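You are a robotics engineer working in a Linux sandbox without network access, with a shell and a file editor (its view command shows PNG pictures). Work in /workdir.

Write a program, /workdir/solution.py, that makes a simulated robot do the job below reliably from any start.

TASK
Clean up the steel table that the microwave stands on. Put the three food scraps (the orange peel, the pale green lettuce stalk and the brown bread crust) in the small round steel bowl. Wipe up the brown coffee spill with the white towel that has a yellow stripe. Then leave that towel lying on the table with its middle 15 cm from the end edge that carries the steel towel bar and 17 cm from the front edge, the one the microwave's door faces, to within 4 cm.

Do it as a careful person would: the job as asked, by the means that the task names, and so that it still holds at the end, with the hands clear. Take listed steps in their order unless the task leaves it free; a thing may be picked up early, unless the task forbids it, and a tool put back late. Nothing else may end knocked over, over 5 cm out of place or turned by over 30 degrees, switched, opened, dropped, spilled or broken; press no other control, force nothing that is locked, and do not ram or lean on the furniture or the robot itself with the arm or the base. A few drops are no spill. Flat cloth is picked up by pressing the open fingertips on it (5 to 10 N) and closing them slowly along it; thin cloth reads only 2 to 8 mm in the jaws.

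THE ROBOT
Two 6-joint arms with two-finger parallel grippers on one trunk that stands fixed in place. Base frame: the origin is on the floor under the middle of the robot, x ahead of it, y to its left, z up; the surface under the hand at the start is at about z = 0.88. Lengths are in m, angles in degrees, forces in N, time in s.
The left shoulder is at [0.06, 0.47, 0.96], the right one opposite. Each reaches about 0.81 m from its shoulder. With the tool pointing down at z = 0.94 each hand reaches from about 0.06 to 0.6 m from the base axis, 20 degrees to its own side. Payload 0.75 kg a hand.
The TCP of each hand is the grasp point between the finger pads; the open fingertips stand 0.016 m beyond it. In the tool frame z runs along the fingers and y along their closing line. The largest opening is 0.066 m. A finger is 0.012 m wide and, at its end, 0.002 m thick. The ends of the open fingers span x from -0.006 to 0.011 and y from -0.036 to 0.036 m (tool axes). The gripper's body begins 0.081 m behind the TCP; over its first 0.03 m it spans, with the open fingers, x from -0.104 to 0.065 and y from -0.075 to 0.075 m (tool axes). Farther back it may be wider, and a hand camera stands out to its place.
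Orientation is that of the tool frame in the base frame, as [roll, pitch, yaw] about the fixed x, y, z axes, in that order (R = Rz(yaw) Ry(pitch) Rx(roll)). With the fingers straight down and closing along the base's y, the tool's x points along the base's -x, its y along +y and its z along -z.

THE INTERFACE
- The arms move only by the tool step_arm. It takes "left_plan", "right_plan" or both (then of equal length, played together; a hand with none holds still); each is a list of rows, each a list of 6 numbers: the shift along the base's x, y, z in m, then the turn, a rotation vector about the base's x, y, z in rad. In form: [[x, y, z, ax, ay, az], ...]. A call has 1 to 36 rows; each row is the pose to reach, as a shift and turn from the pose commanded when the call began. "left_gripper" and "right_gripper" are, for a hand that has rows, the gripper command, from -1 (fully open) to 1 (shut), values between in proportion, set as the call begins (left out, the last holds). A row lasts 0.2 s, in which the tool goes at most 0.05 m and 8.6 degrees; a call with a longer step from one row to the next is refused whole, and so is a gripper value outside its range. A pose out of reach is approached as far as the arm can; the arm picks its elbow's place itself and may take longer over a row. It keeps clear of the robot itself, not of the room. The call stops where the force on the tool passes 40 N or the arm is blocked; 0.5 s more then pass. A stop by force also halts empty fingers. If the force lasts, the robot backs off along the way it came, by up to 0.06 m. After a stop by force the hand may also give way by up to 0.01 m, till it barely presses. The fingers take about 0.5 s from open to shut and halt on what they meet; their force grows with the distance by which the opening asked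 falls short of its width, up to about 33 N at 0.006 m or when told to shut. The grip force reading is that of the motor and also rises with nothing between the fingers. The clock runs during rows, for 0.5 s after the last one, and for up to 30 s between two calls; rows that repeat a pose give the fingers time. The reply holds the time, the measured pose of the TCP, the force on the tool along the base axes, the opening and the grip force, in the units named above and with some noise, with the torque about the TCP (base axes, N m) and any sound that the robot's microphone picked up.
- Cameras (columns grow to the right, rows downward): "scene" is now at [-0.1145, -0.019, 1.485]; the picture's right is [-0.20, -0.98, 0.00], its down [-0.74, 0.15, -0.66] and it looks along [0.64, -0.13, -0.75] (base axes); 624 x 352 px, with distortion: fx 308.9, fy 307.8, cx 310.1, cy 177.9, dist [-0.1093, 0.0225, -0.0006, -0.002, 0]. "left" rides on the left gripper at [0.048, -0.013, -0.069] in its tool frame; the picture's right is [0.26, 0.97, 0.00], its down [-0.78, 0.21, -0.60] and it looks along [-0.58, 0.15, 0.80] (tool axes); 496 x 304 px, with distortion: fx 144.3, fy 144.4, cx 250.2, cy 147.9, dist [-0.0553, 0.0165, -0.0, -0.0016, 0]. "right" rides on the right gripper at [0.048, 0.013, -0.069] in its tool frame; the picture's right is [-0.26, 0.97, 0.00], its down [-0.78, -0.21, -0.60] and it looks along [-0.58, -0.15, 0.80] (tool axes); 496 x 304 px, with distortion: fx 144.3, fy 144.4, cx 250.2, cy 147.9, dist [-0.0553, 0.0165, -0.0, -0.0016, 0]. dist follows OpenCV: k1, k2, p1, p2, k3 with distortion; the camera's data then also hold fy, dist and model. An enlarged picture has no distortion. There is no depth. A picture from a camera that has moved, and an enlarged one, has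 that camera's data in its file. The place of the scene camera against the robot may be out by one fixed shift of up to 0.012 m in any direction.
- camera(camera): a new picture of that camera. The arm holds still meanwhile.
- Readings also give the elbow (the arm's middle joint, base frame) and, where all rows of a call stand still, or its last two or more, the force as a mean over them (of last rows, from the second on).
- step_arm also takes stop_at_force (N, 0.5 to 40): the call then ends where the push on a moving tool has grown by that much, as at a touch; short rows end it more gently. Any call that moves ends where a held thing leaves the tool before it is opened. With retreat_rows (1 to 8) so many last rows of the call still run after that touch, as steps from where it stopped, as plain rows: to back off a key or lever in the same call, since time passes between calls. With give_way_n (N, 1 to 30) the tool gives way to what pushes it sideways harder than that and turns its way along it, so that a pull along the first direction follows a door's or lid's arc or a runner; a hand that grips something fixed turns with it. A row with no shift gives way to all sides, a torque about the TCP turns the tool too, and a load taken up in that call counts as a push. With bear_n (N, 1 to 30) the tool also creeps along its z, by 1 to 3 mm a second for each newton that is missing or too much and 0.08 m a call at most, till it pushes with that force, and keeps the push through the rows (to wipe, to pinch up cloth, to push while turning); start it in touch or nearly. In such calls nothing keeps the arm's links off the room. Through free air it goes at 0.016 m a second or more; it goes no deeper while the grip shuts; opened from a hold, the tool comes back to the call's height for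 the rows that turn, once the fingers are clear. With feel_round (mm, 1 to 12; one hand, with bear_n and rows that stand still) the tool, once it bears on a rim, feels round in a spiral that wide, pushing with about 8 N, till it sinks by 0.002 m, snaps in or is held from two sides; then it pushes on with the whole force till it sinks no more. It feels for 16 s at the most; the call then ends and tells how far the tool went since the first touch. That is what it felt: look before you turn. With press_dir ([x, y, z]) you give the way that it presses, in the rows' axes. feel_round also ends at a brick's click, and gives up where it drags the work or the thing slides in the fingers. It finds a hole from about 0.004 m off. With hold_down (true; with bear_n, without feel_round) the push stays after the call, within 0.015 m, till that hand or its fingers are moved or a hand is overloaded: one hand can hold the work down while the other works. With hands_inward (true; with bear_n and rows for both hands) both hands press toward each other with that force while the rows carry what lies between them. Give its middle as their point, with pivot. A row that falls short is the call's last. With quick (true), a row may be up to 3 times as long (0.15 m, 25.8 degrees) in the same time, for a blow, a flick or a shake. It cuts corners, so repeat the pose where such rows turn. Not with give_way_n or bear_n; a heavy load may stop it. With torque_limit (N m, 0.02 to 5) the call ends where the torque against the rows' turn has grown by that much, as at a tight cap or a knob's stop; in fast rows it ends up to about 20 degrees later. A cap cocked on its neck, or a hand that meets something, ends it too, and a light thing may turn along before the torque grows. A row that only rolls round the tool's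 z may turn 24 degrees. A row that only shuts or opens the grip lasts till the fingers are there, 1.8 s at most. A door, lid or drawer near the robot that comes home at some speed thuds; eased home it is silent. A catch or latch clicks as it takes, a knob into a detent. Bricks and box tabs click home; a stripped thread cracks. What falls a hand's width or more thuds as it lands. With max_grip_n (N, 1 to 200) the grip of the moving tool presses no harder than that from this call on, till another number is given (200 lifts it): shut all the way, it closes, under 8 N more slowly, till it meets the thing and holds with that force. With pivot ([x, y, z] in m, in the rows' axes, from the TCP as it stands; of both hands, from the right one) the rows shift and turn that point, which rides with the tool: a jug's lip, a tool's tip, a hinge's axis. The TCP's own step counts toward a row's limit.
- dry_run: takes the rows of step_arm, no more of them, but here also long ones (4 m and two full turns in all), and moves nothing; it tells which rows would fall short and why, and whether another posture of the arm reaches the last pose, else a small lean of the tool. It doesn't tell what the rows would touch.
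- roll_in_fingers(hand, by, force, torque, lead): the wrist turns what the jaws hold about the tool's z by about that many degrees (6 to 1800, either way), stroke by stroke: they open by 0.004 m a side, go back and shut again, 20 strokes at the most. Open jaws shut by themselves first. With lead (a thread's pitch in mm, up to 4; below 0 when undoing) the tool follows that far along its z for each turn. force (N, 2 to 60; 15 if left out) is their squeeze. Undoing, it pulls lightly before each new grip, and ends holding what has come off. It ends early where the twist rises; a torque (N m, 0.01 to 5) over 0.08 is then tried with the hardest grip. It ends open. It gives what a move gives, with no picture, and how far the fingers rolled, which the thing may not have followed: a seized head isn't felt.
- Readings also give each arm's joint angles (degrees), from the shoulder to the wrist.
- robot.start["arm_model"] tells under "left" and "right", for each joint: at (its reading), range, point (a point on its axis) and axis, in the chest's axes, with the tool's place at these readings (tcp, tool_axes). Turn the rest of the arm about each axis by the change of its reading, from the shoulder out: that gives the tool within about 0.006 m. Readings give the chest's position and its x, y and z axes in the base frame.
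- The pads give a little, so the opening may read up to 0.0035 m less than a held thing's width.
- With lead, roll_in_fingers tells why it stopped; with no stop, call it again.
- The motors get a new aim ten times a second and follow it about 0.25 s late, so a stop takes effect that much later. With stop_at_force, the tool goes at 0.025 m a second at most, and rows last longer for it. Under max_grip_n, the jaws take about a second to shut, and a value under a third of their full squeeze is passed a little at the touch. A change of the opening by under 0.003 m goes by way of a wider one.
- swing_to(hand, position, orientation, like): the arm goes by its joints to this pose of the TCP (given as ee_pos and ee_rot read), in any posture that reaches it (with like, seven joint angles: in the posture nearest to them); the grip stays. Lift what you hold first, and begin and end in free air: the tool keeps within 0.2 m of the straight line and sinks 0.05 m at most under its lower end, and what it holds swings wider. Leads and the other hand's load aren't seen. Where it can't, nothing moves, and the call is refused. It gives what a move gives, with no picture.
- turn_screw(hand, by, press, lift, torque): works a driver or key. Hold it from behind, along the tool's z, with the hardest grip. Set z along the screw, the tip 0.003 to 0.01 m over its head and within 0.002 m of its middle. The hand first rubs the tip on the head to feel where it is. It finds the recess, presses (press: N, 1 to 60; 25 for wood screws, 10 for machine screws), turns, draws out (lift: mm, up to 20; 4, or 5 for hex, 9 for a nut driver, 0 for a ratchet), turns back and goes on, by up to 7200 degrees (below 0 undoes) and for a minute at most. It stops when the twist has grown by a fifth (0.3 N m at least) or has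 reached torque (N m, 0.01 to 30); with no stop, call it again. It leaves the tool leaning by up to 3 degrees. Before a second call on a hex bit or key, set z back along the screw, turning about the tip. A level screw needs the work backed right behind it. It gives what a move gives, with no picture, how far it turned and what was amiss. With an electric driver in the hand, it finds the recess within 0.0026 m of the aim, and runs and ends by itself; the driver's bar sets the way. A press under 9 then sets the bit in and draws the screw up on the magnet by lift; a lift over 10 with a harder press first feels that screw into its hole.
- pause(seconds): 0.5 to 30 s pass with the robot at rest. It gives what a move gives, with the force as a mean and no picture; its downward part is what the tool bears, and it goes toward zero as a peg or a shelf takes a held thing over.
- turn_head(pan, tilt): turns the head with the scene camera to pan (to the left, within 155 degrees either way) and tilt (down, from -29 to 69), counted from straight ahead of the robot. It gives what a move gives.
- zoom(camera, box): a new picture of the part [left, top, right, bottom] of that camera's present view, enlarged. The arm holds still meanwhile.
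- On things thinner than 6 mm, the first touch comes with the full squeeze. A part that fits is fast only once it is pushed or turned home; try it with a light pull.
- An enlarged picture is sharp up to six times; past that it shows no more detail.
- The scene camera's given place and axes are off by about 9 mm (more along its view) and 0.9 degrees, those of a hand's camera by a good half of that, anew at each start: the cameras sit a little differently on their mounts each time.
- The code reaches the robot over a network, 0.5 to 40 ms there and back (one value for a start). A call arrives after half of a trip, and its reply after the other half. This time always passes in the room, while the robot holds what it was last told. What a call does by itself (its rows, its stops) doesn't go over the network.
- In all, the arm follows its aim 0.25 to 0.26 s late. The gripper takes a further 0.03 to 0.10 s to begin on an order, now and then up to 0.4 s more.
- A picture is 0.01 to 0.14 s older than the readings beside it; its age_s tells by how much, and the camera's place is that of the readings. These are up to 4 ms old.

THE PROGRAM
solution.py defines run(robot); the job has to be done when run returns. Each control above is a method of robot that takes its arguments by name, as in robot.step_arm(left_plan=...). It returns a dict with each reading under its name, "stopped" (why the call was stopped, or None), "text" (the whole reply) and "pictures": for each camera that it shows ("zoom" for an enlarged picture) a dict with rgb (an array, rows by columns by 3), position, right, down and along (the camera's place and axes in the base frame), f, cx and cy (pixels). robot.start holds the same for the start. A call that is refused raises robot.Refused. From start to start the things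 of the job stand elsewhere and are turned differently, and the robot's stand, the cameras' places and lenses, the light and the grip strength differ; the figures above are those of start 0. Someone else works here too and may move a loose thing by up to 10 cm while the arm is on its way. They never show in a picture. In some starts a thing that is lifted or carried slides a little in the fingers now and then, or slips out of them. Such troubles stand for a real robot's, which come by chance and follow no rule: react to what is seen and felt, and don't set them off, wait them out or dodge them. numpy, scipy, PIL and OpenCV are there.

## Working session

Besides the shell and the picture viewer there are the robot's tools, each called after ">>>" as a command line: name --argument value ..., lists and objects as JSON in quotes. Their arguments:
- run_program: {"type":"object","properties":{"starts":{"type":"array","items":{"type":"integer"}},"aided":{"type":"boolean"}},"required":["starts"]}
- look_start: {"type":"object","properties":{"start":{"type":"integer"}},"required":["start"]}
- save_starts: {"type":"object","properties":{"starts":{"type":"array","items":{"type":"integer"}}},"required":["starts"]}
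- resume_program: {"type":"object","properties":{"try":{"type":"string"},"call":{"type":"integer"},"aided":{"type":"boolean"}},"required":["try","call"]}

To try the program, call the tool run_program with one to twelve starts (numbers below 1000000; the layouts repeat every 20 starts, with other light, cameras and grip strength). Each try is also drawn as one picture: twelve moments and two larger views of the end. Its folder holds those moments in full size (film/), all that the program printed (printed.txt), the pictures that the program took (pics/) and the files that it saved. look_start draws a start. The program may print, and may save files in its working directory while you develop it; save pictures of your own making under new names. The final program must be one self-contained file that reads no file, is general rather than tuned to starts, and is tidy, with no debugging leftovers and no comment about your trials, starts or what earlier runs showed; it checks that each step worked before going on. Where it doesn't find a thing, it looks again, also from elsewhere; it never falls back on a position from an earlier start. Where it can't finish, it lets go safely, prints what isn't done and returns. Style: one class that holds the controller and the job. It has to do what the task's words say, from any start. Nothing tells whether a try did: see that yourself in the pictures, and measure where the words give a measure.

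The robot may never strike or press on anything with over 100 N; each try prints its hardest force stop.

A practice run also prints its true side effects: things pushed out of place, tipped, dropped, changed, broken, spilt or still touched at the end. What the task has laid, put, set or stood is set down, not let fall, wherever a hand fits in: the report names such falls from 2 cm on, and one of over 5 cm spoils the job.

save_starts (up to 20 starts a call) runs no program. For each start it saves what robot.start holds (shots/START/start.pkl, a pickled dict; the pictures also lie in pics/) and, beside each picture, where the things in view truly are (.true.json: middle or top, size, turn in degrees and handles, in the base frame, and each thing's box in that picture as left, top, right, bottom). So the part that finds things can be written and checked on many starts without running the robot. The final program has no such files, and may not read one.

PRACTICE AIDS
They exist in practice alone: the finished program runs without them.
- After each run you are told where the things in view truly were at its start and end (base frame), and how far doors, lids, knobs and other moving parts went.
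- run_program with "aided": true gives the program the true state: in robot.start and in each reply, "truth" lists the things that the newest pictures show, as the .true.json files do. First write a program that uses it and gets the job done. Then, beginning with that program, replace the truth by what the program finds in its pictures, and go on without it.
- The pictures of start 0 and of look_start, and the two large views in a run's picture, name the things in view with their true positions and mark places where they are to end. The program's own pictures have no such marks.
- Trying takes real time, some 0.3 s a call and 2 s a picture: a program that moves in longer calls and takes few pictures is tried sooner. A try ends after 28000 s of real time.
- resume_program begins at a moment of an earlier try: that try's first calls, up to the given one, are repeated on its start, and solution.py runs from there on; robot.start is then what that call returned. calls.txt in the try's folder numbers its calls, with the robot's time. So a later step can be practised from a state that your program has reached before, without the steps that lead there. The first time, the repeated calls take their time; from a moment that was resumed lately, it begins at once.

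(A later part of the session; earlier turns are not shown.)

>>> run_program --starts '[715,735,705,707,717,700,710,703,714,706,719,615]' --aided true

```text
start 715: the program ran to its end; ended at 320 s after 204 calls; force stops 0; side effects: none; picture: runs/037_start715/film.png
truly, at the start (base frame, m): orange peel middle [0.461, -0.085, 0.887], turned -104.0 degrees; soup bowl middle [0.6, 0.012, 0.906], turned -61.0 degrees; lettuce stalk middle [0.616, -0.17, 0.888], turned -140.0 degrees; bread crust middle [0.667, -0.339, 0.889], turned -122.0 degrees; yellow-striped bar towel middle [0.39, -0.244, 0.884], its own corners [[0.38, -0.129, 0.881], [0.374, -0.133, 0.883], [0.379, -0.138, 0.884], [0.385, -0.139, 0.885]], 26% lying open; microwave time dial middle [0.724, -0.213, 1.037], turned to 0.0 degrees (shut 0.0, open 330.0); microwave start button middle [0.715, -0.235, 0.929], slid to -0.0 (shut 0.0, open 0.002); microwave stop button middle [0.746, -0.204, 0.929], slid to -0.0 (shut 0.0, open 0.002)
truly, at the end (base frame, m): orange peel middle [0.624, -0.003, 0.907], turned -148.0 degrees; soup bowl middle [0.61, 0.012, 0.906], turned -74.0 degrees; lettuce stalk middle [0.606, 0.011, 0.895], turned -153.0 degrees; bread crust middle [0.608, 0.04, 0.91], turned -79.0 degrees; yellow-striped bar towel middle [0.453, -0.251, 0.884], its own corners [[0.447, -0.137, 0.881], [0.44, -0.142, 0.883], [0.445, -0.144, 0.884], [0.454, -0.146, 0.886]], 27% lying open
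truly, parts that move: microwave time dial turns from 0 (shut) to 330 (open) degrees: 0 at the start, 0 to 0 on the way, 0 at the end; microwave start button slides from 0 (shut) to 2 (open) mm: -0 at the start, -0 to -0 on the way, -0 at the end; microwave stop button slides from 0 (shut) to 2 (open) mm: -0 at the start, -0 to -0 on the way, -0 at the end; microwave door turns from 0 (shut) to 100 (open) degrees: 0 at the start, 0 to 0 on the way, 0 at the end; microwave turntable turns from 0 (shut) to 90 (open) degrees: 0 at the start, 0 to 0 on the way, 0 at the end
Looking again, because a scrap is no longer where it was.
Done: putting the scraps in the bowl.
Done: leaving the bowl in its place.
Done: wiping up the spill.
Done: laying the towel in its place.
real 891 sim 319.6 calls 204

start 735: the program ran to its end; ended at 362 s after 232 calls; force stops 0; side effects: none; picture: runs/037_start735/film.png
truly, at the start (base frame, m): orange peel middle [0.461, -0.085, 0.887], turned -104.0 degrees; soup bowl middle [0.6, 0.012, 0.906], turned -61.0 degrees; lettuce stalk middle [0.616, -0.17, 0.888], turned -140.0 degrees; bread crust middle [0.667, -0.339, 0.889], turned -121.0 degrees; yellow-striped bar towel middle [0.39, -0.244, 0.884], its own corners [[0.38, -0.129, 0.881], [0.374, -0.133, 0.883], [0.379, -0.137, 0.884], [0.385, -0.139, 0.885]], 26% lying open
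truly, at the end (base frame, m): orange peel middle [0.622, 0.002, 0.908], turned -123.0 degrees; soup bowl middle [0.597, 0.005, 0.906], turned -61.0 degrees; lettuce stalk middle [0.594, 0.004, 0.895], turned -138.0 degrees; bread crust middle [0.573, -0.016, 0.912], turned -49.0 degrees; yellow-striped bar towel middle [0.445, -0.246, 0.886], its own corners [[0.446, -0.14, 0.881], [0.44, -0.144, 0.883], [0.445, -0.143, 0.883], [0.437, -0.141, 0.884]], 26% lying open
truly, parts that move: microwave time dial turns from 0 (shut) to 330 (open) degrees: 0 at the start, 0 to 0 on the way, 0 at the end; microwave start button slides from 0 (shut) to 2 (open) mm: -0 at the start, -0 to -0 on the way, -0 at the end; microwave stop button slides from 0 (shut) to 2 (open) mm: -0 at the start, -0 to -0 on the way, -0 at the end; microwave door turns from 0 (shut) to 100 (open) degrees: 0 at the start, 0 to 0 on the way, 0 at the end; microwave turntable turns from 0 (shut) to 90 (open) degrees: 0 at the start, 0 to 0 on the way, 0 at the end
Looking again, because a scrap is no longer where it was.
Looking again, because a scrap is no longer where it was.
Done: putting the scraps in the bowl.
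Done: leaving the bowl in its place.
Done: wiping up the spill.
Done: laying the towel in its place.
real 948 sim 362.1 calls 232

start 705: the program ran to its end; ended at 446 s after 273 calls; force stops 0; side effects: none; picture: runs/037_start705/film.png
truly, at the start (base frame, m): orange peel middle [0.426, -0.004, 0.887], turned 21.0 degrees; soup bowl middle [0.701, 0.136, 0.906], turned -47.0 degrees; lettuce stalk middle [0.568, -0.173, 0.888], turned -171.0 degrees; bread crust middle [0.66, -0.054, 0.889], turned -20.0 degrees; yellow-striped bar towel middle [0.39, -0.173, 0.884], its own corners [[0.38, -0.058, 0.881], [0.374, -0.063, 0.883], [0.379, -0.067, 0.884], [0.385, -0.068, 0.885]], 26% lying open; microwave table top [0.798, -0.147, 0.88], turned -135.0 degrees
truly, at the end (base frame, m): orange peel middle [0.683, 0.131, 0.897], turned -31.0 degrees; soup bowl middle [0.694, 0.135, 0.906], turned -44.0 degrees; lettuce stalk middle [0.704, 0.151, 0.902], turned -30.0 degrees; bread crust middle [0.707, 0.111, 0.91], turned 59.0 degrees; yellow-striped bar towel middle [0.45, -0.18, 0.884], its own corners [[0.454, -0.068, 0.881], [0.448, -0.071, 0.882], [0.451, -0.076, 0.884], [0.464, -0.082, 0.886]], 27% lying open; microwave table top [0.798, -0.147, 0.88], turned -135.0 degrees
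truly, parts that move: microwave time dial turns from 0 (shut) to 330 (open) degrees: 0 at the start, 0 to 0 on the way, 0 at the end; microwave start button slides from 0 (shut) to 2 (open) mm: -0 at the start, -0 to -0 on the way, -0 at the end; microwave stop button slides from 0 (shut) to 2 (open) mm: -0 at the start, -0 to -0 on the way, -0 at the end; microwave door turns from 0 (shut) to 100 (open) degrees: 0 at the start, 0 to 0 on the way, 0 at the end; microwave turntable turns from 0 (shut) to 90 (open) degrees: 0 at the start, 0 to 0 on the way, 0 at the end
Looking again, because a scrap is no longer where it was.
Done: putting the scraps in the bowl.
Done: leaving the bowl in its place.
Done: wiping up the spill.
Done: laying the towel in its place.
real 1132 sim 445.8 calls 273

start 707: the program ran to its end; ended at 414 s after 255 calls; force stops 0; side effects: none; picture: runs/037_start707/film.png
truly, at the start (base frame, m): orange peel middle [0.565, -0.046, 0.887], turned 60.0 degrees; soup bowl middle [0.6, 0.093, 0.906], turned 132.0 degrees; lettuce stalk middle [0.505, -0.126, 0.888], turned -152.0 degrees; bread crust middle [0.552, -0.185, 0.889], turned -103.0 degrees; yellow-striped bar towel middle [0.39, -0.173, 0.884], its own corners [[0.38, -0.058, 0.881], [0.374, -0.063, 0.883], [0.379, -0.067, 0.884], [0.385, -0.068, 0.885]], 26% lying open; microwave time dial middle [0.724, -0.142, 1.037], turned to 0.0 degrees (shut 0.0, open 330.0)
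truly, at the end (base frame, m): orange peel middle [0.602, 0.092, 0.894], turned 42.0 degrees; soup bowl middle [0.596, 0.098, 0.906], turned 135.0 degrees; lettuce stalk middle [0.614, 0.124, 0.908], turned -42.0 degrees; bread crust middle [0.57, 0.105, 0.909], turned 63.0 degrees; yellow-striped bar towel middle [0.445, -0.179, 0.885], its own corners [[0.453, -0.063, 0.881], [0.449, -0.068, 0.883], [0.465, -0.089, 0.883], [0.452, -0.081, 0.884]], 27% lying open
truly, parts that move: microwave time dial turns from 0 (shut) to 330 (open) degrees: 0 at the start, 0 to 0 on the way, 0 at the end; microwave start button slides from 0 (shut) to 2 (open) mm: -0 at the start, -0 to -0 on the way, -0 at the end; microwave stop button slides from 0 (shut) to 2 (open) mm: -0 at the start, -0 to -0 on the way, -0 at the end; microwave door turns from 0 (shut) to 100 (open) degrees: 0 at the start, 0 to 0 on the way, 0 at the end
Done: putting the scraps in the bowl.
Done: leaving the bowl in its place.
Done: wiping up the spill.
Done: laying the towel in its place.
real 1036 sim 413.9 calls 255

start 717: the program ran to its end; ended at 435 s after 277 calls; force stops 0; side effects: microwave start was pressed out of turn; picture: runs/037_start717/film.png
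truly, at the start (base frame, m): orange peel middle [0.523, -0.049, 0.887], turned -171.0 degrees; soup bowl middle [0.701, 0.106, 0.906], turned 138.0 degrees; lettuce stalk middle [0.528, -0.137, 0.888], turned 31.0 degrees; bread crust middle [0.721, -0.148, 0.889], turned -41.0 degrees; yellow-striped bar towel middle [0.425, -0.208, 0.884], its own corners [[0.415, -0.094, 0.881], [0.409, -0.098, 0.883], [0.414, -0.102, 0.884], [0.42, -0.104, 0.885]], 26% lying open; microwave time dial middle [0.76, -0.178, 1.037], turned to 0.0 degrees (shut 0.0, open 330.0)
truly, at the end (base frame, m): orange peel middle [0.664, 0.09, 0.9], turned 118.0 degrees; soup bowl middle [0.69, 0.101, 0.906], turned 127.0 degrees; lettuce stalk middle [0.691, 0.116, 0.902], turned 145.0 degrees; bread crust middle [0.674, 0.091, 0.913], turned 58.0 degrees; yellow-striped bar towel middle [0.482, -0.21, 0.884], its own corners [[0.486, -0.097, 0.881], [0.479, -0.101, 0.883], [0.484, -0.105, 0.884], [0.489, -0.106, 0.885]], 27% lying open; microwave table top [0.833, -0.182, 0.88], turned -135.0 degrees
truly, parts that move: microwave time dial turns from 0 (shut) to 330 (open) degrees: 0 at the start, 0 to 0 on the way, 0 at the end; microwave start button slides from 0 (shut) to 2 (open) mm: -0 at the start, -0 to 0.8 on the way, -0 at the end; microwave stop button slides from 0 (shut) to 2 (open) mm: -0 at the start, -0 to -0 on the way, -0 at the end; microwave door turns from 0 (shut) to 100 (open) degrees: 0 at the start, 0 to 0 on the way, 0 at the end; microwave turntable turns from 0 (shut) to 90 (open) degrees: 0 at the start, 0 to 0 on the way, 0 at the end
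Done: putting the scraps in the bowl.
Done: leaving the bowl in its place.
Done: wiping up the spill.
Done: laying the towel in its place.
real 1097 sim 435.3 calls 277

start 700: the program ran to its end; ended at 436 s after 276 calls; force stops 0; side effects: none; picture: runs/037_start700/film.png
truly, at the start (base frame, m): orange peel middle [0.47, -0.028, 0.887], turned 31.0 degrees; soup bowl middle [0.718, 0.151, 0.906], turned 8.0 degrees; lettuce stalk middle [0.639, -0.181, 0.888], turned -2.0 degrees; bread crust middle [0.602, -0.088, 0.889], turned -134.0 degrees; yellow-striped bar towel middle [0.425, -0.208, 0.884], its own corners [[0.415, -0.094, 0.881], [0.409, -0.098, 0.883], [0.414, -0.102, 0.884], [0.42, -0.104, 0.885]], 26% lying open
truly, at the end (base frame, m): orange peel middle [0.708, 0.128, 0.894], turned 69.0 degrees; soup bowl middle [0.701, 0.132, 0.906], turned 2.0 degrees; lettuce stalk middle [0.662, 0.119, 0.923], turned 138.0 degrees; bread crust middle [0.672, 0.141, 0.903], turned -21.0 degrees; yellow-striped bar towel middle [0.486, -0.214, 0.886], its own corners [[0.487, -0.106, 0.881], [0.481, -0.111, 0.883], [0.492, -0.117, 0.884], [0.482, -0.11, 0.884]], 23% lying open; microwave table top [0.833, -0.182, 0.88], turned -135.0 degrees
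truly, parts that move: microwave time dial turns from 0 (shut) to 330 (open) degrees: 0 at the start, 0 to 0 on the way, 0 at the end; microwave start button slides from 0 (shut) to 2 (open) mm: -0 at the start, -0 to -0 on the way, -0 at the end; microwave stop button slides from 0 (shut) to 2 (open) mm: -0 at the start, -0 to -0 on the way, -0 at the end; microwave door turns from 0 (shut) to 100 (open) degrees: 0 at the start, 0 to 0 on the way, 0 at the end; microwave turntable turns from 0 (shut) to 90 (open) degrees: 0 at the start, 0 to 0 on the way, 0 at the end
Looking again, because a scrap is no longer where it was.
Done: putting the scraps in the bowl.
Done: leaving the bowl in its place.
Done: wiping up the spill.
Done: laying the towel in its place.
real 1103 sim 436.4 calls 276

start 710: the program ran to its end; ended at 413 s after 251 calls; force stops 0; side effects: none; picture: runs/037_start710/film.png
truly, at the start (base frame, m): orange peel middle [0.456, -0.047, 0.887], turned 62.0 degrees; soup bowl middle [0.68, 0.178, 0.906], turned 100.0 degrees; lettuce stalk middle [0.409, -0.011, 0.888], turned 33.0 degrees; bread crust middle [0.665, -0.175, 0.889], turned -60.0 degrees; yellow-striped bar towel middle [0.39, -0.173, 0.884], its own corners [[0.38, -0.058, 0.881], [0.374, -0.063, 0.883], [0.379, -0.067, 0.884], [0.385, -0.068, 0.885]], 26% lying open; microwave table top [0.798, -0.147, 0.88], turned -135.0 degrees; microwave time dial middle [0.724, -0.142, 1.037], turned to 0.0 degrees (shut 0.0, open 330.0)
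truly, at the end (base frame, m): orange peel middle [0.627, 0.191, 0.901], turned 66.0 degrees; soup bowl middle [0.656, 0.178, 0.906], turned 106.0 degrees; lettuce stalk middle [0.675, 0.175, 0.901], turned -13.0 degrees; bread crust middle [0.651, 0.155, 0.91], turned 75.0 degrees; yellow-striped bar towel middle [0.441, -0.182, 0.885], its own corners [[0.426, -0.066, 0.881], [0.421, -0.07, 0.882], [0.45, -0.082, 0.883], [0.433, -0.084, 0.886]], 26% lying open
truly, parts that move: microwave time dial turns from 0 (shut) to 330 (open) degrees: 0 at the start, 0 to 0 on the way, 0 at the end; microwave start button slides from 0 (shut) to 2 (open) mm: -0 at the start, -0 to -0 on the way, -0 at the end; microwave stop button slides from 0 (shut) to 2 (open) mm: -0 at the start, -0 to -0 on the way, -0 at the end; microwave door turns from 0 (shut) to 100 (open) degrees: 0 at the start, 0 to 0 on the way, 0 at the end; microwave turntable turns from 0 (shut) to 90 (open) degrees: 0 at the start, 0 to 0 on the way, 0 at the end
Looking again, because a scrap is no longer where it was.
Looking again, because a scrap is no longer where it was.
Done: putting the scraps in the bowl.
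Done: leaving the bowl in its place.
Done: wiping up the spill.
Done: laying the towel in its place.
real 1117 sim 412.7 calls 251

start 703: the program ran to its end; ended at 316 s after 199 calls; force stops 0; side effects: none; picture: runs/037_start703/film.png
truly, at the start (base frame, m): orange peel middle [0.439, -0.126, 0.887], turned -43.0 degrees; soup bowl middle [0.573, -0.065, 0.906], turned 69.0 degrees; lettuce stalk middle [0.534, -0.252, 0.888], turned -2.0 degrees; bread crust middle [0.692, -0.272, 0.889], turned 61.0 degrees; yellow-striped bar towel middle [0.39, -0.314, 0.884], its own corners [[0.38, -0.2, 0.881], [0.374, -0.204, 0.883], [0.379, -0.208, 0.884], [0.385, -0.21, 0.885]], 26% lying open; microwave time dial middle [0.724, -0.284, 1.037], turned to 0.0 degrees (shut 0.0, open 330.0); microwave start button middle [0.715, -0.305, 0.929], slid to -0.0 (shut 0.0, open 0.002)
truly, at the end (base frame, m): orange peel middle [0.55, -0.06, 0.909], turned 43.0 degrees; soup bowl middle [0.569, -0.064, 0.906], turned 66.0 degrees; lettuce stalk middle [0.573, -0.063, 0.895], turned 37.0 degrees; bread crust middle [0.562, -0.031, 0.917], turned -168.0 degrees; yellow-striped bar towel middle [0.45, -0.317, 0.884], its own corners [[0.445, -0.202, 0.881], [0.439, -0.206, 0.882], [0.447, -0.212, 0.884], [0.45, -0.217, 0.886]], 27% lying open
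truly, parts that move: microwave time dial turns from 0 (shut) to 330 (open) degrees: 0 at the start, 0 to 0 on the way, 0 at the end; microwave start button slides from 0 (shut) to 2 (open) mm: -0 at the start, -0 to -0 on the way, -0 at the end; microwave stop button slides from 0 (shut) to 2 (open) mm: -0 at the start, -0 to -0 on the way, -0 at the end; microwave door turns from 0 (shut) to 100 (open) degrees: 0 at the start, 0 to 0 on the way, 0 at the end; microwave turntable turns from 0 (shut) to 90 (open) degrees: 0 at the start, 0 to 0 on the way, 0 at the end
Done: putting the scraps in the bowl.
Done: leaving the bowl in its place.
Done: wiping up the spill.
Done: laying the towel in its place.
real 894 sim 315.5 calls 199

start 714: the program ran to its end; ended at 364 s after 223 calls; force stops 0; side effects: none; picture: runs/037_start714/film.png
truly, at the start (base frame, m): orange peel middle [0.305, -0.16, 0.887], turned -102.0 degrees; soup bowl middle [0.33, 0.182, 0.906], turned -15.0 degrees; lettuce stalk middle [0.401, -0.151, 0.888], turned 160.0 degrees; bread crust middle [0.462, 0.084, 0.889], turned -137.0 degrees; yellow-striped bar towel middle [0.348, -0.297, 0.884], its own corners [[0.26, -0.223, 0.881], [0.259, -0.23, 0.883], [0.265, -0.23, 0.884], [0.27, -0.226, 0.885]], 26% lying open; hot sauce bottle lid middle [0.5, 0.53, 1.083], turned -90.0 degrees; oil bottle lid middle [0.43, 0.63, 1.083], turned -90.0 degrees; hot sauce bottle middle [0.5, 0.53, 0.984], turned -90.0 degrees; oil bottle middle [0.43, 0.63, 0.984], turned -90.0 degrees; microwave time dial middle [0.563, -0.039, 1.037], turned to 0.0 degrees (shut 0.0, open 330.0); microwave door middle [0.588, 0.206, 1.031], turned to 0.0 degrees (shut 0.0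, open 100.0); microwave start button middle [0.572, -0.061, 0.929], slid to -0.0 (shut 0.0, open 0.002); microwave stop button middle [0.572, -0.017, 0.929], slid to -0.0 (shut 0.0, open 0.002); dip cup middle [0.37, 0.8, 0.898], turned -90.0 degrees
truly, at the end (base frame, m): orange peel middle [0.313, 0.197, 0.9], turned -43.0 degrees; soup bowl middle [0.33, 0.182, 0.906], turned -15.0 degrees; lettuce stalk middle [0.358, 0.182, 0.921], turned 150.0 degrees; bread crust middle [0.339, 0.17, 0.905], turned 127.0 degrees; yellow-striped bar towel middle [0.397, -0.251, 0.886], its own corners [[0.324, -0.16, 0.881], [0.316, -0.183, 0.883], [0.323, -0.179, 0.884], [0.326, -0.178, 0.885]], 26% lying open; oil bottle lid middle [0.43, 0.63, 1.083], turned -90.0 degrees; oil bottle middle [0.43, 0.63, 0.984], turned -90.0 degrees; hot sauce bottle lid middle [0.5, 0.53, 1.083], turned -90.0 degrees; hot sauce bottle middle [0.5, 0.53, 0.984], turned -90.0 degrees
truly, parts that move: microwave time dial turns from 0 (shut) to 330 (open) degrees: 0 at the start, 0 to 0 on the way, 0 at the end; microwave door turns from 0 (shut) to 100 (open) degrees: 0 at the start, 0 to 0 on the way, 0 at the end; microwave start button slides from 0 (shut) to 2 (open) mm: -0 at the start, -0 to -0 on the way, -0 at the end; microwave stop button slides from 0 (shut) to 2 (open) mm: -0 at the start, -0 to -0 on the way, -0 at the end; microwave turntable turns from 0 (shut) to 90 (open) degrees: 0 at the start, 0 to 0 on the way, 0 at the end
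Looking again, because a scrap is no longer where it was.
Done: putting the scraps in the bowl.
Done: leaving the bowl in its place.
Done: wiping up the spill.
Done: laying the towel in its place.
real 1014 sim 364.3 calls 223

start 706: the program ran to its end; ended at 334 s after 210 calls; force stops 0; side effects: none; picture: runs/037_start706/film.png
truly, at the start (base frame, m): orange peel middle [0.267, -0.054, 0.887], turned -14.0 degrees; soup bowl middle [0.396, 0.18, 0.906], turned 167.0 degrees; lettuce stalk middle [0.427, -0.058, 0.888], turned 31.0 degrees; bread crust middle [0.503, 0.041, 0.889], turned 132.0 degrees; yellow-striped bar towel middle [0.348, -0.297, 0.884], its own corners [[0.26, -0.223, 0.881], [0.259, -0.23, 0.883], [0.265, -0.23, 0.884], [0.271, -0.226, 0.885]], 26% lying open; hot sauce bottle lid middle [0.5, 0.53, 1.083], turned -90.0 degrees; oil bottle lid middle [0.43, 0.63, 1.083], turned -90.0 degrees; hot sauce bottle middle [0.5, 0.53, 0.984], turned -90.0 degrees; oil bottle middle [0.43, 0.63, 0.984], turned -90.0 degrees; microwave time dial middle [0.563, -0.038, 1.037], turned to 0.0 degrees (shut 0.0, open 330.0); microwave door middle [0.588, 0.206, 1.031], turned to 0.0 degrees (shut 0.0, open 100.0); microwave start button middle [0.572, -0.06, 0.929], slid to -0.0 (shut 0.0, open 0.002); microwave stop button middle [0.572, -0.016, 0.929], slid to -0.0 (shut 0.0, open 0.002); dip cup middle [0.37, 0.8, 0.898], turned -90.0 degrees
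truly, at the end (base frame, m): orange peel middle [0.392, 0.178, 0.894], turned -41.0 degrees; soup bowl middle [0.397, 0.18, 0.906], turned 166.0 degrees; lettuce stalk middle [0.39, 0.159, 0.909], turned 55.0 degrees; bread crust middle [0.412, 0.204, 0.918], turned 113.0 degrees; yellow-striped bar towel middle [0.4, -0.252, 0.885], its own corners [[0.319, -0.172, 0.881], [0.314, -0.185, 0.882], [0.32, -0.181, 0.884], [0.325, -0.18, 0.886]], 26% lying open; oil bottle lid middle [0.43, 0.63, 1.083], turned -90.0 degrees; oil bottle middle [0.43, 0.63, 0.984], turned -90.0 degrees; dip cup middle [0.37, 0.8, 0.898], turned -90.0 degrees; hot sauce bottle lid middle [0.5, 0.53, 1.083], turned -90.0 degrees; hot sauce bottle middle [0.5, 0.53, 0.984], turned -90.0 degrees
truly, parts that move: microwave time dial turns from 0 (shut) to 330 (open) degrees: 0 at the start, 0 to 0 on the way, 0 at the end; microwave door turns from 0 (shut) to 100 (open) degrees: 0 at the start, 0 to 0 on the way, 0 at the end; microwave start button slides from 0 (shut) to 2 (open) mm: -0 at the start, -0 to -0 on the way, -0 at the end; microwave stop button slides from 0 (shut) to 2 (open) mm: -0 at the start, -0 to -0 on the way, -0 at the end; microwave turntable turns from 0 (shut) to 90 (open) degrees: 0 at the start, 0 to 0 on the way, 0 at the end
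Done: putting the scraps in the bowl.
Done: leaving the bowl in its place.
Done: wiping up the spill.
Done: laying the towel in its place.
real 918 sim 333.7 calls 210

start 719: the program ran to its end; ended at 504 s after 320 calls; force stops 0; side effects: none; picture: runs/037_start719/film.png
truly, at the start (base frame, m): orange peel middle [0.291, 0.062, 0.887], turned 15.0 degrees; soup bowl middle [0.38, 0.226, 0.906], turned 11.0 degrees; lettuce stalk middle [0.359, 0.015, 0.888], turned 95.0 degrees; bread crust middle [0.427, 0.073, 0.889], turned -164.0 degrees; yellow-striped bar towel middle [0.348, -0.297, 0.884], its own corners [[0.26, -0.223, 0.881], [0.259, -0.23, 0.883], [0.265, -0.23, 0.884], [0.27, -0.226, 0.885]], 26% lying open; microwave time dial middle [0.563, -0.039, 1.037], turned to 0.0 degrees (shut 0.0, open 330.0); microwave door middle [0.588, 0.206, 1.031], turned to 0.0 degrees (shut 0.0, open 100.0); microwave stop button middle [0.572, -0.017, 0.929], slid to -0.0 (shut 0.0, open 0.002); microwave start button middle [0.572, -0.061, 0.929], slid to -0.0 (shut 0.0, open 0.002)
truly, at the end (base frame, m): orange peel middle [0.385, 0.253, 0.921], turned -80.0 degrees; soup bowl middle [0.386, 0.222, 0.906], turned 9.0 degrees; lettuce stalk middle [0.405, 0.208, 0.902], turned 149.0 degrees; bread crust middle [0.366, 0.233, 0.909], turned -126.0 degrees; yellow-striped bar towel middle [0.403, -0.261, 0.884], its own corners [[0.311, -0.189, 0.881], [0.31, -0.196, 0.882], [0.343, -0.185, 0.885], [0.334, -0.185, 0.886]], 27% lying open; oil bottle lid middle [0.43, 0.63, 1.083], turned -90.0 degrees; oil bottle middle [0.43, 0.63, 0.984], turned -90.0 degrees; dip cup middle [0.37, 0.8, 0.898], turned -90.0 degrees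; hot sauce bottle lid middle [0.5, 0.53, 1.083], turned -90.0 degrees; dip cup middle [0.37, 0.9, 0.898], turned -90.0 degrees; hot sauce bottle middle [0.5, 0.53, 0.984], turned -90.0 degrees
truly, parts that move: microwave time dial turns from 0 (shut) to 330 (open) degrees: 0 at the start, 0 to 0 on the way, 0 at the end; microwave door turns from 0 (shut) to 100 (open) degrees: 0 at the start, 0 to 0 on the way, 0 at the end; microwave stop button slides from 0 (shut) to 2 (open) mm: -0 at the start, -0 to -0 on the way, -0 at the end; microwave start button slides from 0 (shut) to 2 (open) mm: -0 at the start, -0 to -0 on the way, -0 at the end; microwave turntable turns from 0 (shut) to 90 (open) degrees: 0 at the start, 0 to 0 on the way, 0 at the end
Looking again, because the bowl is no longer where it was.
Looking again, because the bowl is no longer where it was.
Done: putting the scraps in the bowl.
Done: leaving the bowl in its place.
Done: wiping up the spill.
Done: laying the towel in its place.
real 1216 sim 504.0 calls 320

start 615: the program ran to its end; ended at 330 s after 214 calls; force stops 0; side effects: none; picture: runs/037_start615/film.png
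truly, at the start (base frame, m): orange peel middle [0.461, -0.085, 0.887], turned -104.0 degrees; soup bowl middle [0.6, 0.012, 0.906], turned -61.0 degrees; lettuce stalk middle [0.616, -0.17, 0.888], turned -140.0 degrees; bread crust middle [0.667, -0.339, 0.889], turned -122.0 degrees; yellow-striped bar towel middle [0.39, -0.244, 0.884], its own corners [[0.38, -0.129, 0.881], [0.374, -0.133, 0.883], [0.379, -0.138, 0.884], [0.385, -0.139, 0.885]], 26% lying open; microwave time dial middle [0.724, -0.213, 1.037], turned to 0.0 degrees (shut 0.0, open 330.0)
truly, at the end (base frame, m): orange peel middle [0.577, 0.03, 0.899], turned -140.0 degrees; soup bowl middle [0.593, 0.011, 0.906], turned -60.0 degrees; lettuce stalk middle [0.594, 0.005, 0.895], turned -140.0 degrees; bread crust middle [0.583, -0.016, 0.912], turned -106.0 degrees; yellow-striped bar towel middle [0.449, -0.243, 0.884], its own corners [[0.448, -0.128, 0.881], [0.442, -0.132, 0.882], [0.444, -0.137, 0.884], [0.441, -0.144, 0.886]], 28% lying open
truly, parts that move: microwave time dial turns from 0 (shut) to 330 (open) degrees: 0 at the start, 0 to 0 on the way, 0 at the end; microwave start button slides from 0 (shut) to 2 (open) mm: -0 at the start, -0 to -0 on the way, -0 at the end; microwave stop button slides from 0 (shut) to 2 (open) mm: -0 at the start, -0 to -0 on the way, -0 at the end; microwave door turns from 0 (shut) to 100 (open) degrees: 0 at the start, 0 to 0 on the way, 0 at the end; microwave turntable turns from 0 (shut) to 90 (open) degrees: 0 at the start, 0 to 0 on the way, 0 at the end
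Done: putting the scraps in the bowl.
Done: leaving the bowl in its place.
Done: wiping up the spill.
Done: laying the towel in its place.
real 956 sim 329.6 calls 214
```

```bash
cd /workdir; ls runs/037_start717 | head -30; grep -v '^      truth' runs/037_start717/log.txt | cut -c1-260 | grep -n -E 'choose_scrap|pick_up|put_in|survey|set_down|locate|switch_to|check_scrap|TROUBLE' | cut -c1-330
```

```text
c004_scene.json
c004_scene.png
c006_scene.json
c006_scene.png
c007_zoom.json
c007_zoom.png
c008_left.json
c008_left.png
c009_right.json
c009_right.png
c010_zoom.json
c010_zoom.png
c011_zoom.json
c011_zoom.png
c012_zoom.json
c012_zoom.png
c016_left.json
c016_left.png
c017_zoom.json
c017_zoom.png
c019_left.json
c019_left.png
c020_zoom.json
c020_zoom.png
c022_left.json
c022_left.png
c023_zoom.json
c023_zoom.png
c033_zoom.json
c033_zoom.png
9:locate_table [] -> None [[0.2591, -0.2109], [0.6947, -0.7193], [0.3717, 0.347]]
25:survey ['fn'] -> [{'xy': [0.7231, -0.1647], 'turn': 139.3475, 'size': [0.0424, 0.0375], 'whole': True}, {'xy': [0.5256, -0.1507], 'turn': 31.2119, 'size': [0.0615, 0.0271], 'whole': True}, {'xy': [0.5202, -0.0618], 'turn': 8.1121, 'size': [0.0522, 0.0358], 'wh
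27:switch_to ['left'] -> [0.0, 0.0] 
28:switch_to ['right'] -> [0.0, 0.0] 
29:switch_to ['left'] -> [0.0, 0.0] 
30:switch_to ['left'] -> [0.0, 0.0] 
31:switch_to ['right'] -> [0.0, 0.0] 
32:switch_to ['left'] -> [0.0, 0.0] 
33:switch_to ['left'] -> [0.0, 0.0] 
34:switch_to ['right'] -> [0.0, 0.0] 
35:switch_to ['right'] -> [0.0, 0.0] 
36:switch_to ['left'] -> [0.0, 0.0] 
37:choose_scrap [] -> [{'xy': [0.5202, -0.0618], 'turn': 8.1121, 'size': [0.0522, 0.0358], 'whole': True}, 'left', True] 
38:switch_to ['left'] -> [0.0, 0.0] 
48:check_scrap ['left', {'xy': [0.5268, -0.047], 'turn': 8.4231, 'size': [0.0522, 0.0358], 'whole': True}] -> None [0.0066, 0.0148]
56:check_scrap ['left', {'xy': [0.5149, -0.0524], 'turn': 9.2356, 'size': [0.0522, 0.0358], 'whole': True}] -> None [-0.0052, 0.0094]
63:check_scrap ['left', {'xy': [0.5164, -0.0521], 'turn': 7.5049, 'size': [0.0522, 0.0358], 'whole': True}] -> None [-0.0038, 0.0097]
73:pick_up ['left', {'xy': [0.5164, -0.0521], 'turn': 7.5049, 'size': [0.0522, 0.0358], 'whole': True}] -> None 
96:put_in_bowl ['left'] -> None [[-0.0336, -0.0089, 0.909]]
107:survey ['fn'] -> [{'xy': [0.7195, -0.1551], 'turn': 139.3448, 'size': [0.0424, 0.0375], 'whole': True}, {'xy': [0.5218, -0.1412], 'turn': 31.2798, 'size': [0.0611, 0.0269], 'whole': True}] [{'xy': [0.6891, 0.0927]}, {'xy': [0.4143, -0.2154], 'turn': 134.1542, 
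109:switch_to ['left'] -> [0.0, 0.0] 
110:switch_to ['right'] -> [0.0038, -0.0097] 
111:switch_to ['left'] -> [-0.0038, 0.0097] 
112:switch_to ['left'] -> [0.0, 0.0] 
113:switch_to ['right'] -> [0.0038, -0.0097] 
114:switch_to ['left'] -> [-0.0038, 0.0097] 
115:choose_scrap [] -> [{'xy': [0.5218, -0.1412], 'turn': 31.2798, 'size': [0.0611, 0.0269], 'whole': True}, 'right', False] 
116:switch_to ['right'] -> [0.0038, -0.0097] 
125:check_scrap ['right', {'xy': [0.5465, -0.1422], 'turn': 28.8337, 'size': [0.0611, 0.0269], 'whole': True}] -> None [0.0209, 0.0087]
133:check_scrap ['right', {'xy': [0.5459, -0.142], 'turn': 30.9729, 'size': [0.0611, 0.0269], 'whole': True}] -> None [0.0204, 0.0088]
140:check_scrap ['right', {'xy': [0.5457, -0.1422], 'turn': 30.4332, 'size': [0.0611, 0.0269], 'whole': True}] -> None [0.0201, 0.0086]
150:pick_up ['right', {'xy': [0.5457, -0.1422], 'turn': 30.4332, 'size': [0.0611, 0.0269], 'whole': True}] -> None 
163:set_down ['right', [0.4876, -0.083, 0.8991, 105.0, 24.0]] -> None 
174:survey ['fn'] -> [{'xy': [0.7438, -0.1556], 'turn': 138.2304, 'size': [0.0426, 0.0385], 'whole': True}, {'xy': [0.4904, -0.08], 'turn': 106.9445, 'size': [0.0637, 0.0258], 'whole': True}] [{'xy': [0.713, 0.0916]}, {'xy': [0.4383, -0.2166], 'turn': 134.086, 'si
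176:switch_to ['left'] -> [-0.0239, 0.0011] 
177:switch_to ['right'] -> [0.0239, -0.0011] 
178:switch_to ['left'] -> [-0.0239, 0.0011] 
179:switch_to ['left'] -> [0.0, 0.0] 
180:switch_to ['right'] -> [0.0239, -0.0011] 
181:switch_to ['left'] -> [-0.0239, 0.0011] 
182:choose_scrap [] -> [{'xy': [0.4666, -0.0789], 'turn': 106.9445, 'size': [0.0637, 0.0258], 'whole': True}, 'left', True] 
183:switch_to ['left'] -> [0.0, 0.0] 
193:check_scrap ['left', {'xy': [0.4693, -0.0792], 'turn': 106.387, 'size': [0.0637, 0.0258], 'whole': True}] -> None [-0.001, 0.0095]
200:check_scrap ['left', {'xy': [0.4693, -0.0813], 'turn': 106.2528, 'size': [0.0637, 0.0258], 'whole': True}] -> None [-0.0011, 0.0073]
210:pick_up ['left', {'xy': [0.4693, -0.0813], 'turn': 106.2528, 'size': [0.0637, 0.0258], 'whole': True}] -> None 
229:put_in_bowl ['left'] -> None [[-0.0336, -0.0089, 0.909], [-0.0043, 0.0161, 0.9132]]
240:survey ['fn'] -> [{'xy': [0.7227, -0.1569], 'turn': 138.2371, 'size': [0.0427, 0.0384], 'whole': True}] [{'xy': [0.6898, 0.0943]}, {'xy': [0.4171, -0.2179], 'turn': 134.0991, 'size': [0.18, 0.152]}, [{'xy': [0.7227, -0.1569], 'turn': 138.2371, 'size': [0.0427,
242:switch_to ['left'] -> [0.0, 0.0] 
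243:switch_to ['right'] -> [0.0212, 0.0013] 
244:switch_to ['left'] -> [-0.0212, -0.0013] 
245:choose_scrap [] -> [{'xy': [0.7227, -0.1569], 'turn': 138.2371, 'size': [0.0427, 0.0384], 'whole': True}, 'right', False] 
246:switch_to ['right'] -> [0.0212, 0.0013] 
256:check_scrap ['right', {'xy': [0.7437, -0.156], 'turn': 140.7418, 'size': [0.0427, 0.0384], 'whole': True}] -> None [0.02, 0.0083]
263:check_scrap ['right', {'xy': [0.7471, -0.1539], 'turn': 130.2831, 'size': [0.0427, 0.0384], 'whole': True}] -> None [0.0233, 0.0103]
279:pick_up ['right', {'xy': [0.7471, -0.1539], 'turn': 130.2831, 'size': [0.0427, 0.0384], 'whole': True}] -> None 
293:set_down ['right', [0.4908, -0.0812, 0.8991, 105.0, 24.0]] -> None 
304:survey ['fn'] -> [{'xy': [0.4964, -0.081], 'turn': 108.13, 'size': [0.0393, 0.0375], 'whole': True}] [{'xy': [0.7141, 0.0973]}, {'xy': [0.4414, -0.2148], 'turn': 134.1117, 'size': [0.18, 0.152]}, [{'xy': [0.4964, -0.081], 'turn': 108.13, 'size': [0.0393, 0.037
306:switch_to ['left'] -> [-0.0244, -0.003] 
307:switch_to ['right'] -> [0.0244, 0.003] 
308:switch_to ['right'] -> [0.0, 0.0] 
309:switch_to ['left'] -> [-0.0244, -0.003] 
310:choose_scrap [] -> [{'xy': [0.472, -0.084], 'turn': 108.13, 'size': [0.0393, 0.0375], 'whole': True}, 'left', True] 
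311:switch_to ['left'] -> [0.0, 0.0] 
321:check_scrap ['left', {'xy': [0.4713, -0.0856], 'turn': 106.957, 'size': [0.0393, 0.0375], 'whole': True}] -> None [-0.0018, 0.0057]
328:check_scrap ['left', {'xy': [0.4719, -0.0878], 'turn': 107.5165, 'size': [0.0393, 0.0375], 'whole': True}] -> None [-0.0012, 0.0035]
338:pick_up ['left', {'xy': [0.4719, -0.0878], 'turn': 107.5165, 'size': [0.0393, 0.0375], 'whole': True}] -> None 
370:put_in_bowl ['left'] -> None [[-0.0336, -0.0089, 0.909], [-0.0043, 0.0161, 0.9132], [-0.0089, 0.0061, 0.914], [-0.0175, -0.0065, 0.9236]]
382:survey ['fn'] -> True [{'xy': [0.6877, 0.0905]}, {'xy': [0.417, -0.2216], 'turn': 134.108, 'size': [0.18, 0.152]}, []]
396:survey ['fn'] -> True [{'xy': [0.6877, 0.0905]}, {'xy': [0.417, -0.2218], 'turn': 134.0771, 'size': [0.18, 0.152]}, []]
399:switch_to ['right'] -> [0.0244, 0.0069] 
461:survey ['fn'] -> True [{'xy': [0.7121, 0.0973]}, {'xy': [0.4687, -0.2155], 'turn': 136.6103, 'size': [0.18, 0.152]}, []]
475:survey ['fn'] -> {'xy': [0.4687, -0.2155], 'turn': 136.636, 'size': [0.18, 0.152]} [{'xy': [0.7121, 0.0973]}, {'xy': [0.4687, -0.2155], 'turn': 136.636, 'size': [0.18, 0.152]}, []]
477:switch_to ['right'] -> [0.0, 0.0] 
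532:survey ['fn'] -> {'xy': [0.4992, -0.2162], 'turn': 127.4106, 'size': [0.18, 0.152]} [{'xy': [0.7121, 0.0973]}, {'xy': [0.4992, -0.2162], 'turn': 127.4106, 'size': [0.18, 0.152]}, []]
```

View /workdir/runs/037_start717/film.png

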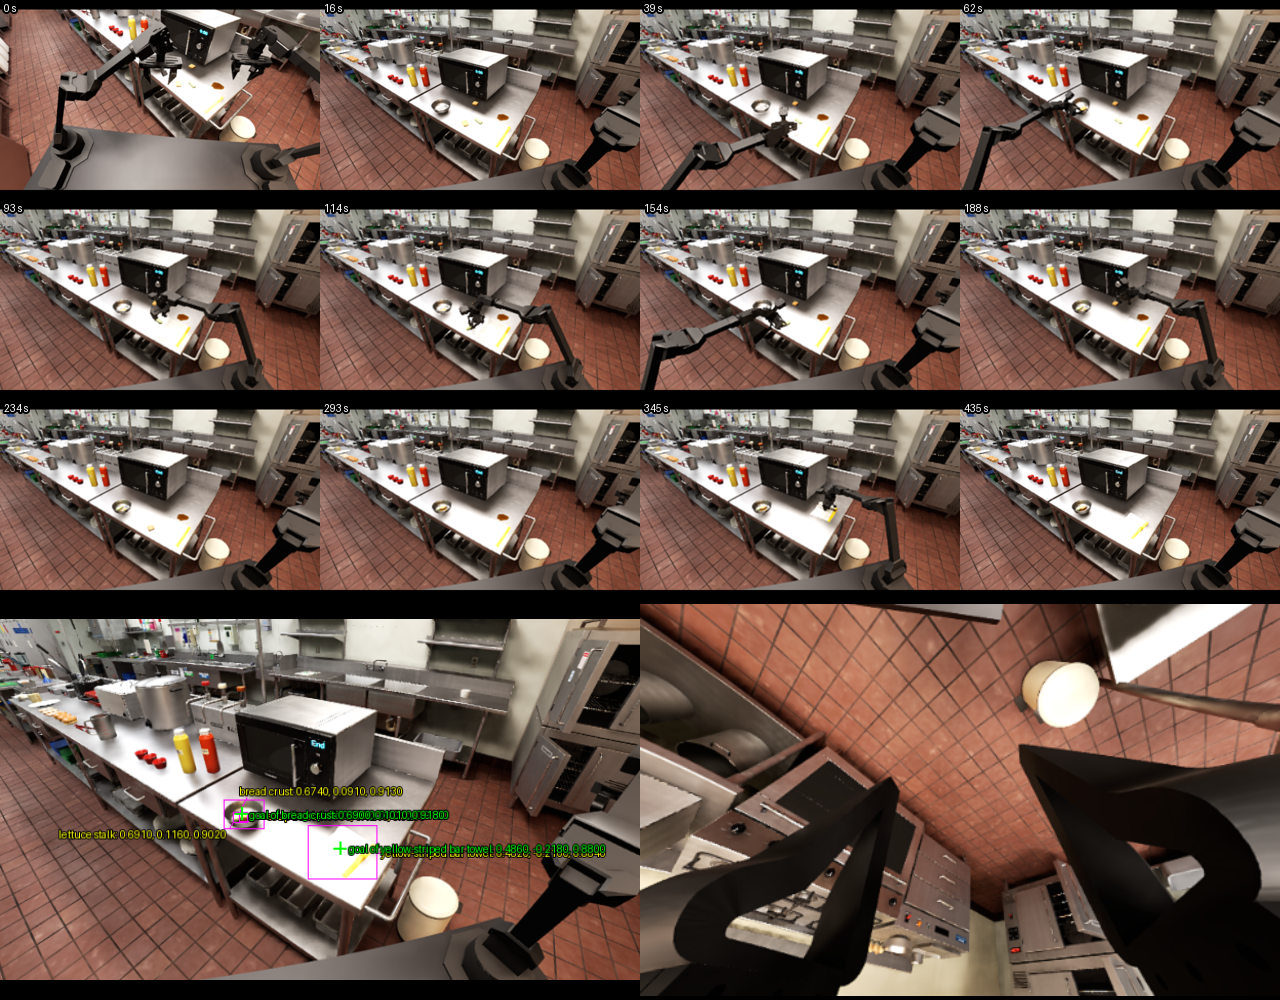

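```bash
cd /workdir; grep -v '^      truth' runs/037_start717/log.txt | sed -n 246,282p | cut -c1-280; ls runs/037_start717/film
```

```text
switch_to ['right'] -> [0.0212, 0.0013] 
  #118 t180.4 r n2 d[0. 0. 0.] {'right_gripper': -1.0} [0.144, -0.6964, 1.1708] [-175.9, -3.5, 113.1] F [1.7, -5.9, 8.3] w 0.066 0.0  
  #119 t188.2 r n36 d[ 526.  506. -193.]  [0.6639, -0.1884, 0.9689] [-179.5, 45.3, -150.4] F [-18.3, -6.4, -0.7] w 0.066 0.1  
  #120 t188.9 r n1 d[ 26.  12. -12.]  [0.6903, -0.1761, 0.9562] [-179.4, 48.6, -149.7] F [-19.7, -7.7, 0.6] w 0.066 0.0  
travel ['right', [0.6984, -0.184, 0.9635, 28.2371, 52.0], {'xy': [0.7439, -0.1556], 'turn': 138.2371, 'size': [0.0427, 0.0384], 'whole': True}] -> None 
  #121 camera {'camera': 'right'}
calibrate ['right', 'pic', [0.6993, -0.1787, 0.9649, 28.4988, 51.7531]] -> None {'left': [-1.2, 1.7, -0.5, -4.4], 'right': [-0.1, -1.4, -3.3, 1.5]}
  #122 zoom {'camera': 'right', 'box': [171, 0, 303, 90]}
   seen [([0.746, -0.153], [45, 45], 1)]
   seen [([0.744, -0.156], [45, 40], 1)]
check_scrap ['right', {'xy': [0.7437, -0.156], 'turn': 140.7418, 'size': [0.0427, 0.0384], 'whole': True}] -> None [0.02, 0.0083]
  #123 t190.7 r n5 d[ 30.  10. -30.]  [0.7222, -0.1656, 0.9266] [178.9, 49.8, -148.9] F [-28.1, -10.3, -0.7] w 0.066 0.1  
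  #124 camera {'camera': 'right'}
calibrate ['right', 'pic', [0.731, -0.1685, 0.935, 30.4441, 52.7689]] -> None {'left': [-1.2, 1.7, -0.5, -4.4], 'right': [-0.1, -1.5, -3.4, 1.4]}
  #125 zoom {'camera': 'right', 'box': [146, 0, 340, 101]}
   seen [([0.75, -0.15], [48, 48], 1)]
   seen [([0.747, -0.154], [50, 50], 1)]
check_scrap ['right', {'xy': [0.7471, -0.1539], 'turn': 130.2831, 'size': [0.0427, 0.0384], 'whole': True}] -> None [0.0233, 0.0103]
  #126 t192.5 r n5 d[1. 2. 0.] {'bear_n': 3} [0.725, -0.1629, 0.9185] [179.0, 50.3, -148.7] F [4.8, 2.6, 5.5] w 0.066 0.0  
  #127 t194.0 r n5 d[-1.  0.  0.] {'bear_n': 3} [0.7251, -0.163, 0.9097] [179.0, 50.3, -148.8] F [5.4, 3.5, 6.1] w 0.066 0.0  
  #128 t195.6 r n5 d[-1.  0.  0.] {'bear_n': 3} [0.7244, -0.1628, 0.9016] [179.2, 50.5, -148.4] F [4.5, 3.0, 6.7] w 0.0658 0.0  
  #129 t196.7 r n3 d[0. 0. 0.] {'bear_n': 3} [0.7242, -0.1624, 0.9006] [179.2, 50.6, -148.4] F [4.7, 2.8, 6.7] w 0.0658 0.1  
  #130 t197.8 r n3 d[0. 0. 0.] {'bear_n': 3} [0.7242, -0.1625, 0.8996] [179.3, 50.6, -148.3] F [2.9, 2.3, 7.7] w 0.0658 0.0  heard: click
  #131 t198.9 r n3 d[0. 0. 0.] {'bear_n': 3} [0.7239, -0.1622, 0.8954] [179.0, 50.4, -148.6] F [4.9, 2.0, 6.1] w 0.0658 0.1  
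  #132 t200.1 r n3 d[0. 0. 0.] {'bear_n': 3} [0.7233, -0.1625, 0.8922] [178.8, 50.3, -148.8] F [-3.4, -1.6, 5.9] w 0.0658 0.0  
  #133 t201.2 r n3 d[0. 0. 0.] {'bear_n': 3} [0.7236, -0.1624, 0.8921] [178.7, 50.4, -149.0] F [0.5, 0.0, 7.8] w 0.066 0.0  
  #134 t202.3 r n3 d[0. 0. 0.] {'bear_n': 3} [0.7239, -0.1621, 0.892] [178.6, 50.7, -149.1] F [1.9, 1.0, 7.6] w 0.066 0.0  
  #135 t203.4 r n3 d[0. 0. 0.] {'bear_n': 3} [0.7239, -0.1621, 0.892] [178.6, 50.7, -149.1] F [1.2, 0.2, 7.7] w 0.0658 0.0  
sink ['right', [0.7333, -0.1661, 0.8985, 30.7418, 52.0]] -> 0.0021 
  #136 t204.2 r n1 d[ 0.  0. 14.]  [0.7229, -0.1626, 0.8918] [178.0, 50.0, -149.8] F [-14.9, -5.5, -0.9] w 0.0658 0.2  
  #137 t207.3 r n6 d[0. 0. 0.] {'max_grip_n': 15, 'right_gripper': 1.0} [0.7224, -0.1628, 0.892] [178.6, 49.7, -148.8] F [10.8, 5.2, 2.3] w 0.04 14.8  
  #138 t208.4 r n3 d[ 7.  3. 68.]  [0.7301, -0.1599, 0.9299] [179.0, 51.8, -148.6] F [-1.6, -0.1, -7.7] w 0.04 14.5  
  #139 t210.0 r n5 d[-42. -23.   6.]  [0.6897, -0.1822, 0.9467] [177.9, 47.5, -149.3] F [25.7, 10.3, -1.9] w 0.04 14.9  
pick_up ['right', {'xy': [0.7471, -0.1539], 'turn': 130.2831, 'size': [0.0427, 0.0384], 'whole': True}] -> None 
  #140 t213.7 r n15 d[-205.   85.   -1.]  [0.486, -0.1009, 0.974] [175.3, 27.4, -74.8] F [-22.7, -14.6, -5.4] w 0.04 14.6  
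travel ['right', [0.4955, -0.0989, 0.9641, 105.0, 24.0]] -> None 
  #141 t215.0 r n4 d[-13.  16. -53.]  [0.474, -0.0848, 0.9252] [175.1, 24.3, -73.7] F [4.0, 2.0, 6.3] w 0.04 14.8  
00_0s.png
01_16s.png
02_39s.png
03_62s.png
04_93s.png
05_114s.png
06_154s.png
07_188s.png
08_234s.png
09_293s.png
10_345s.png
11_435s.png
```

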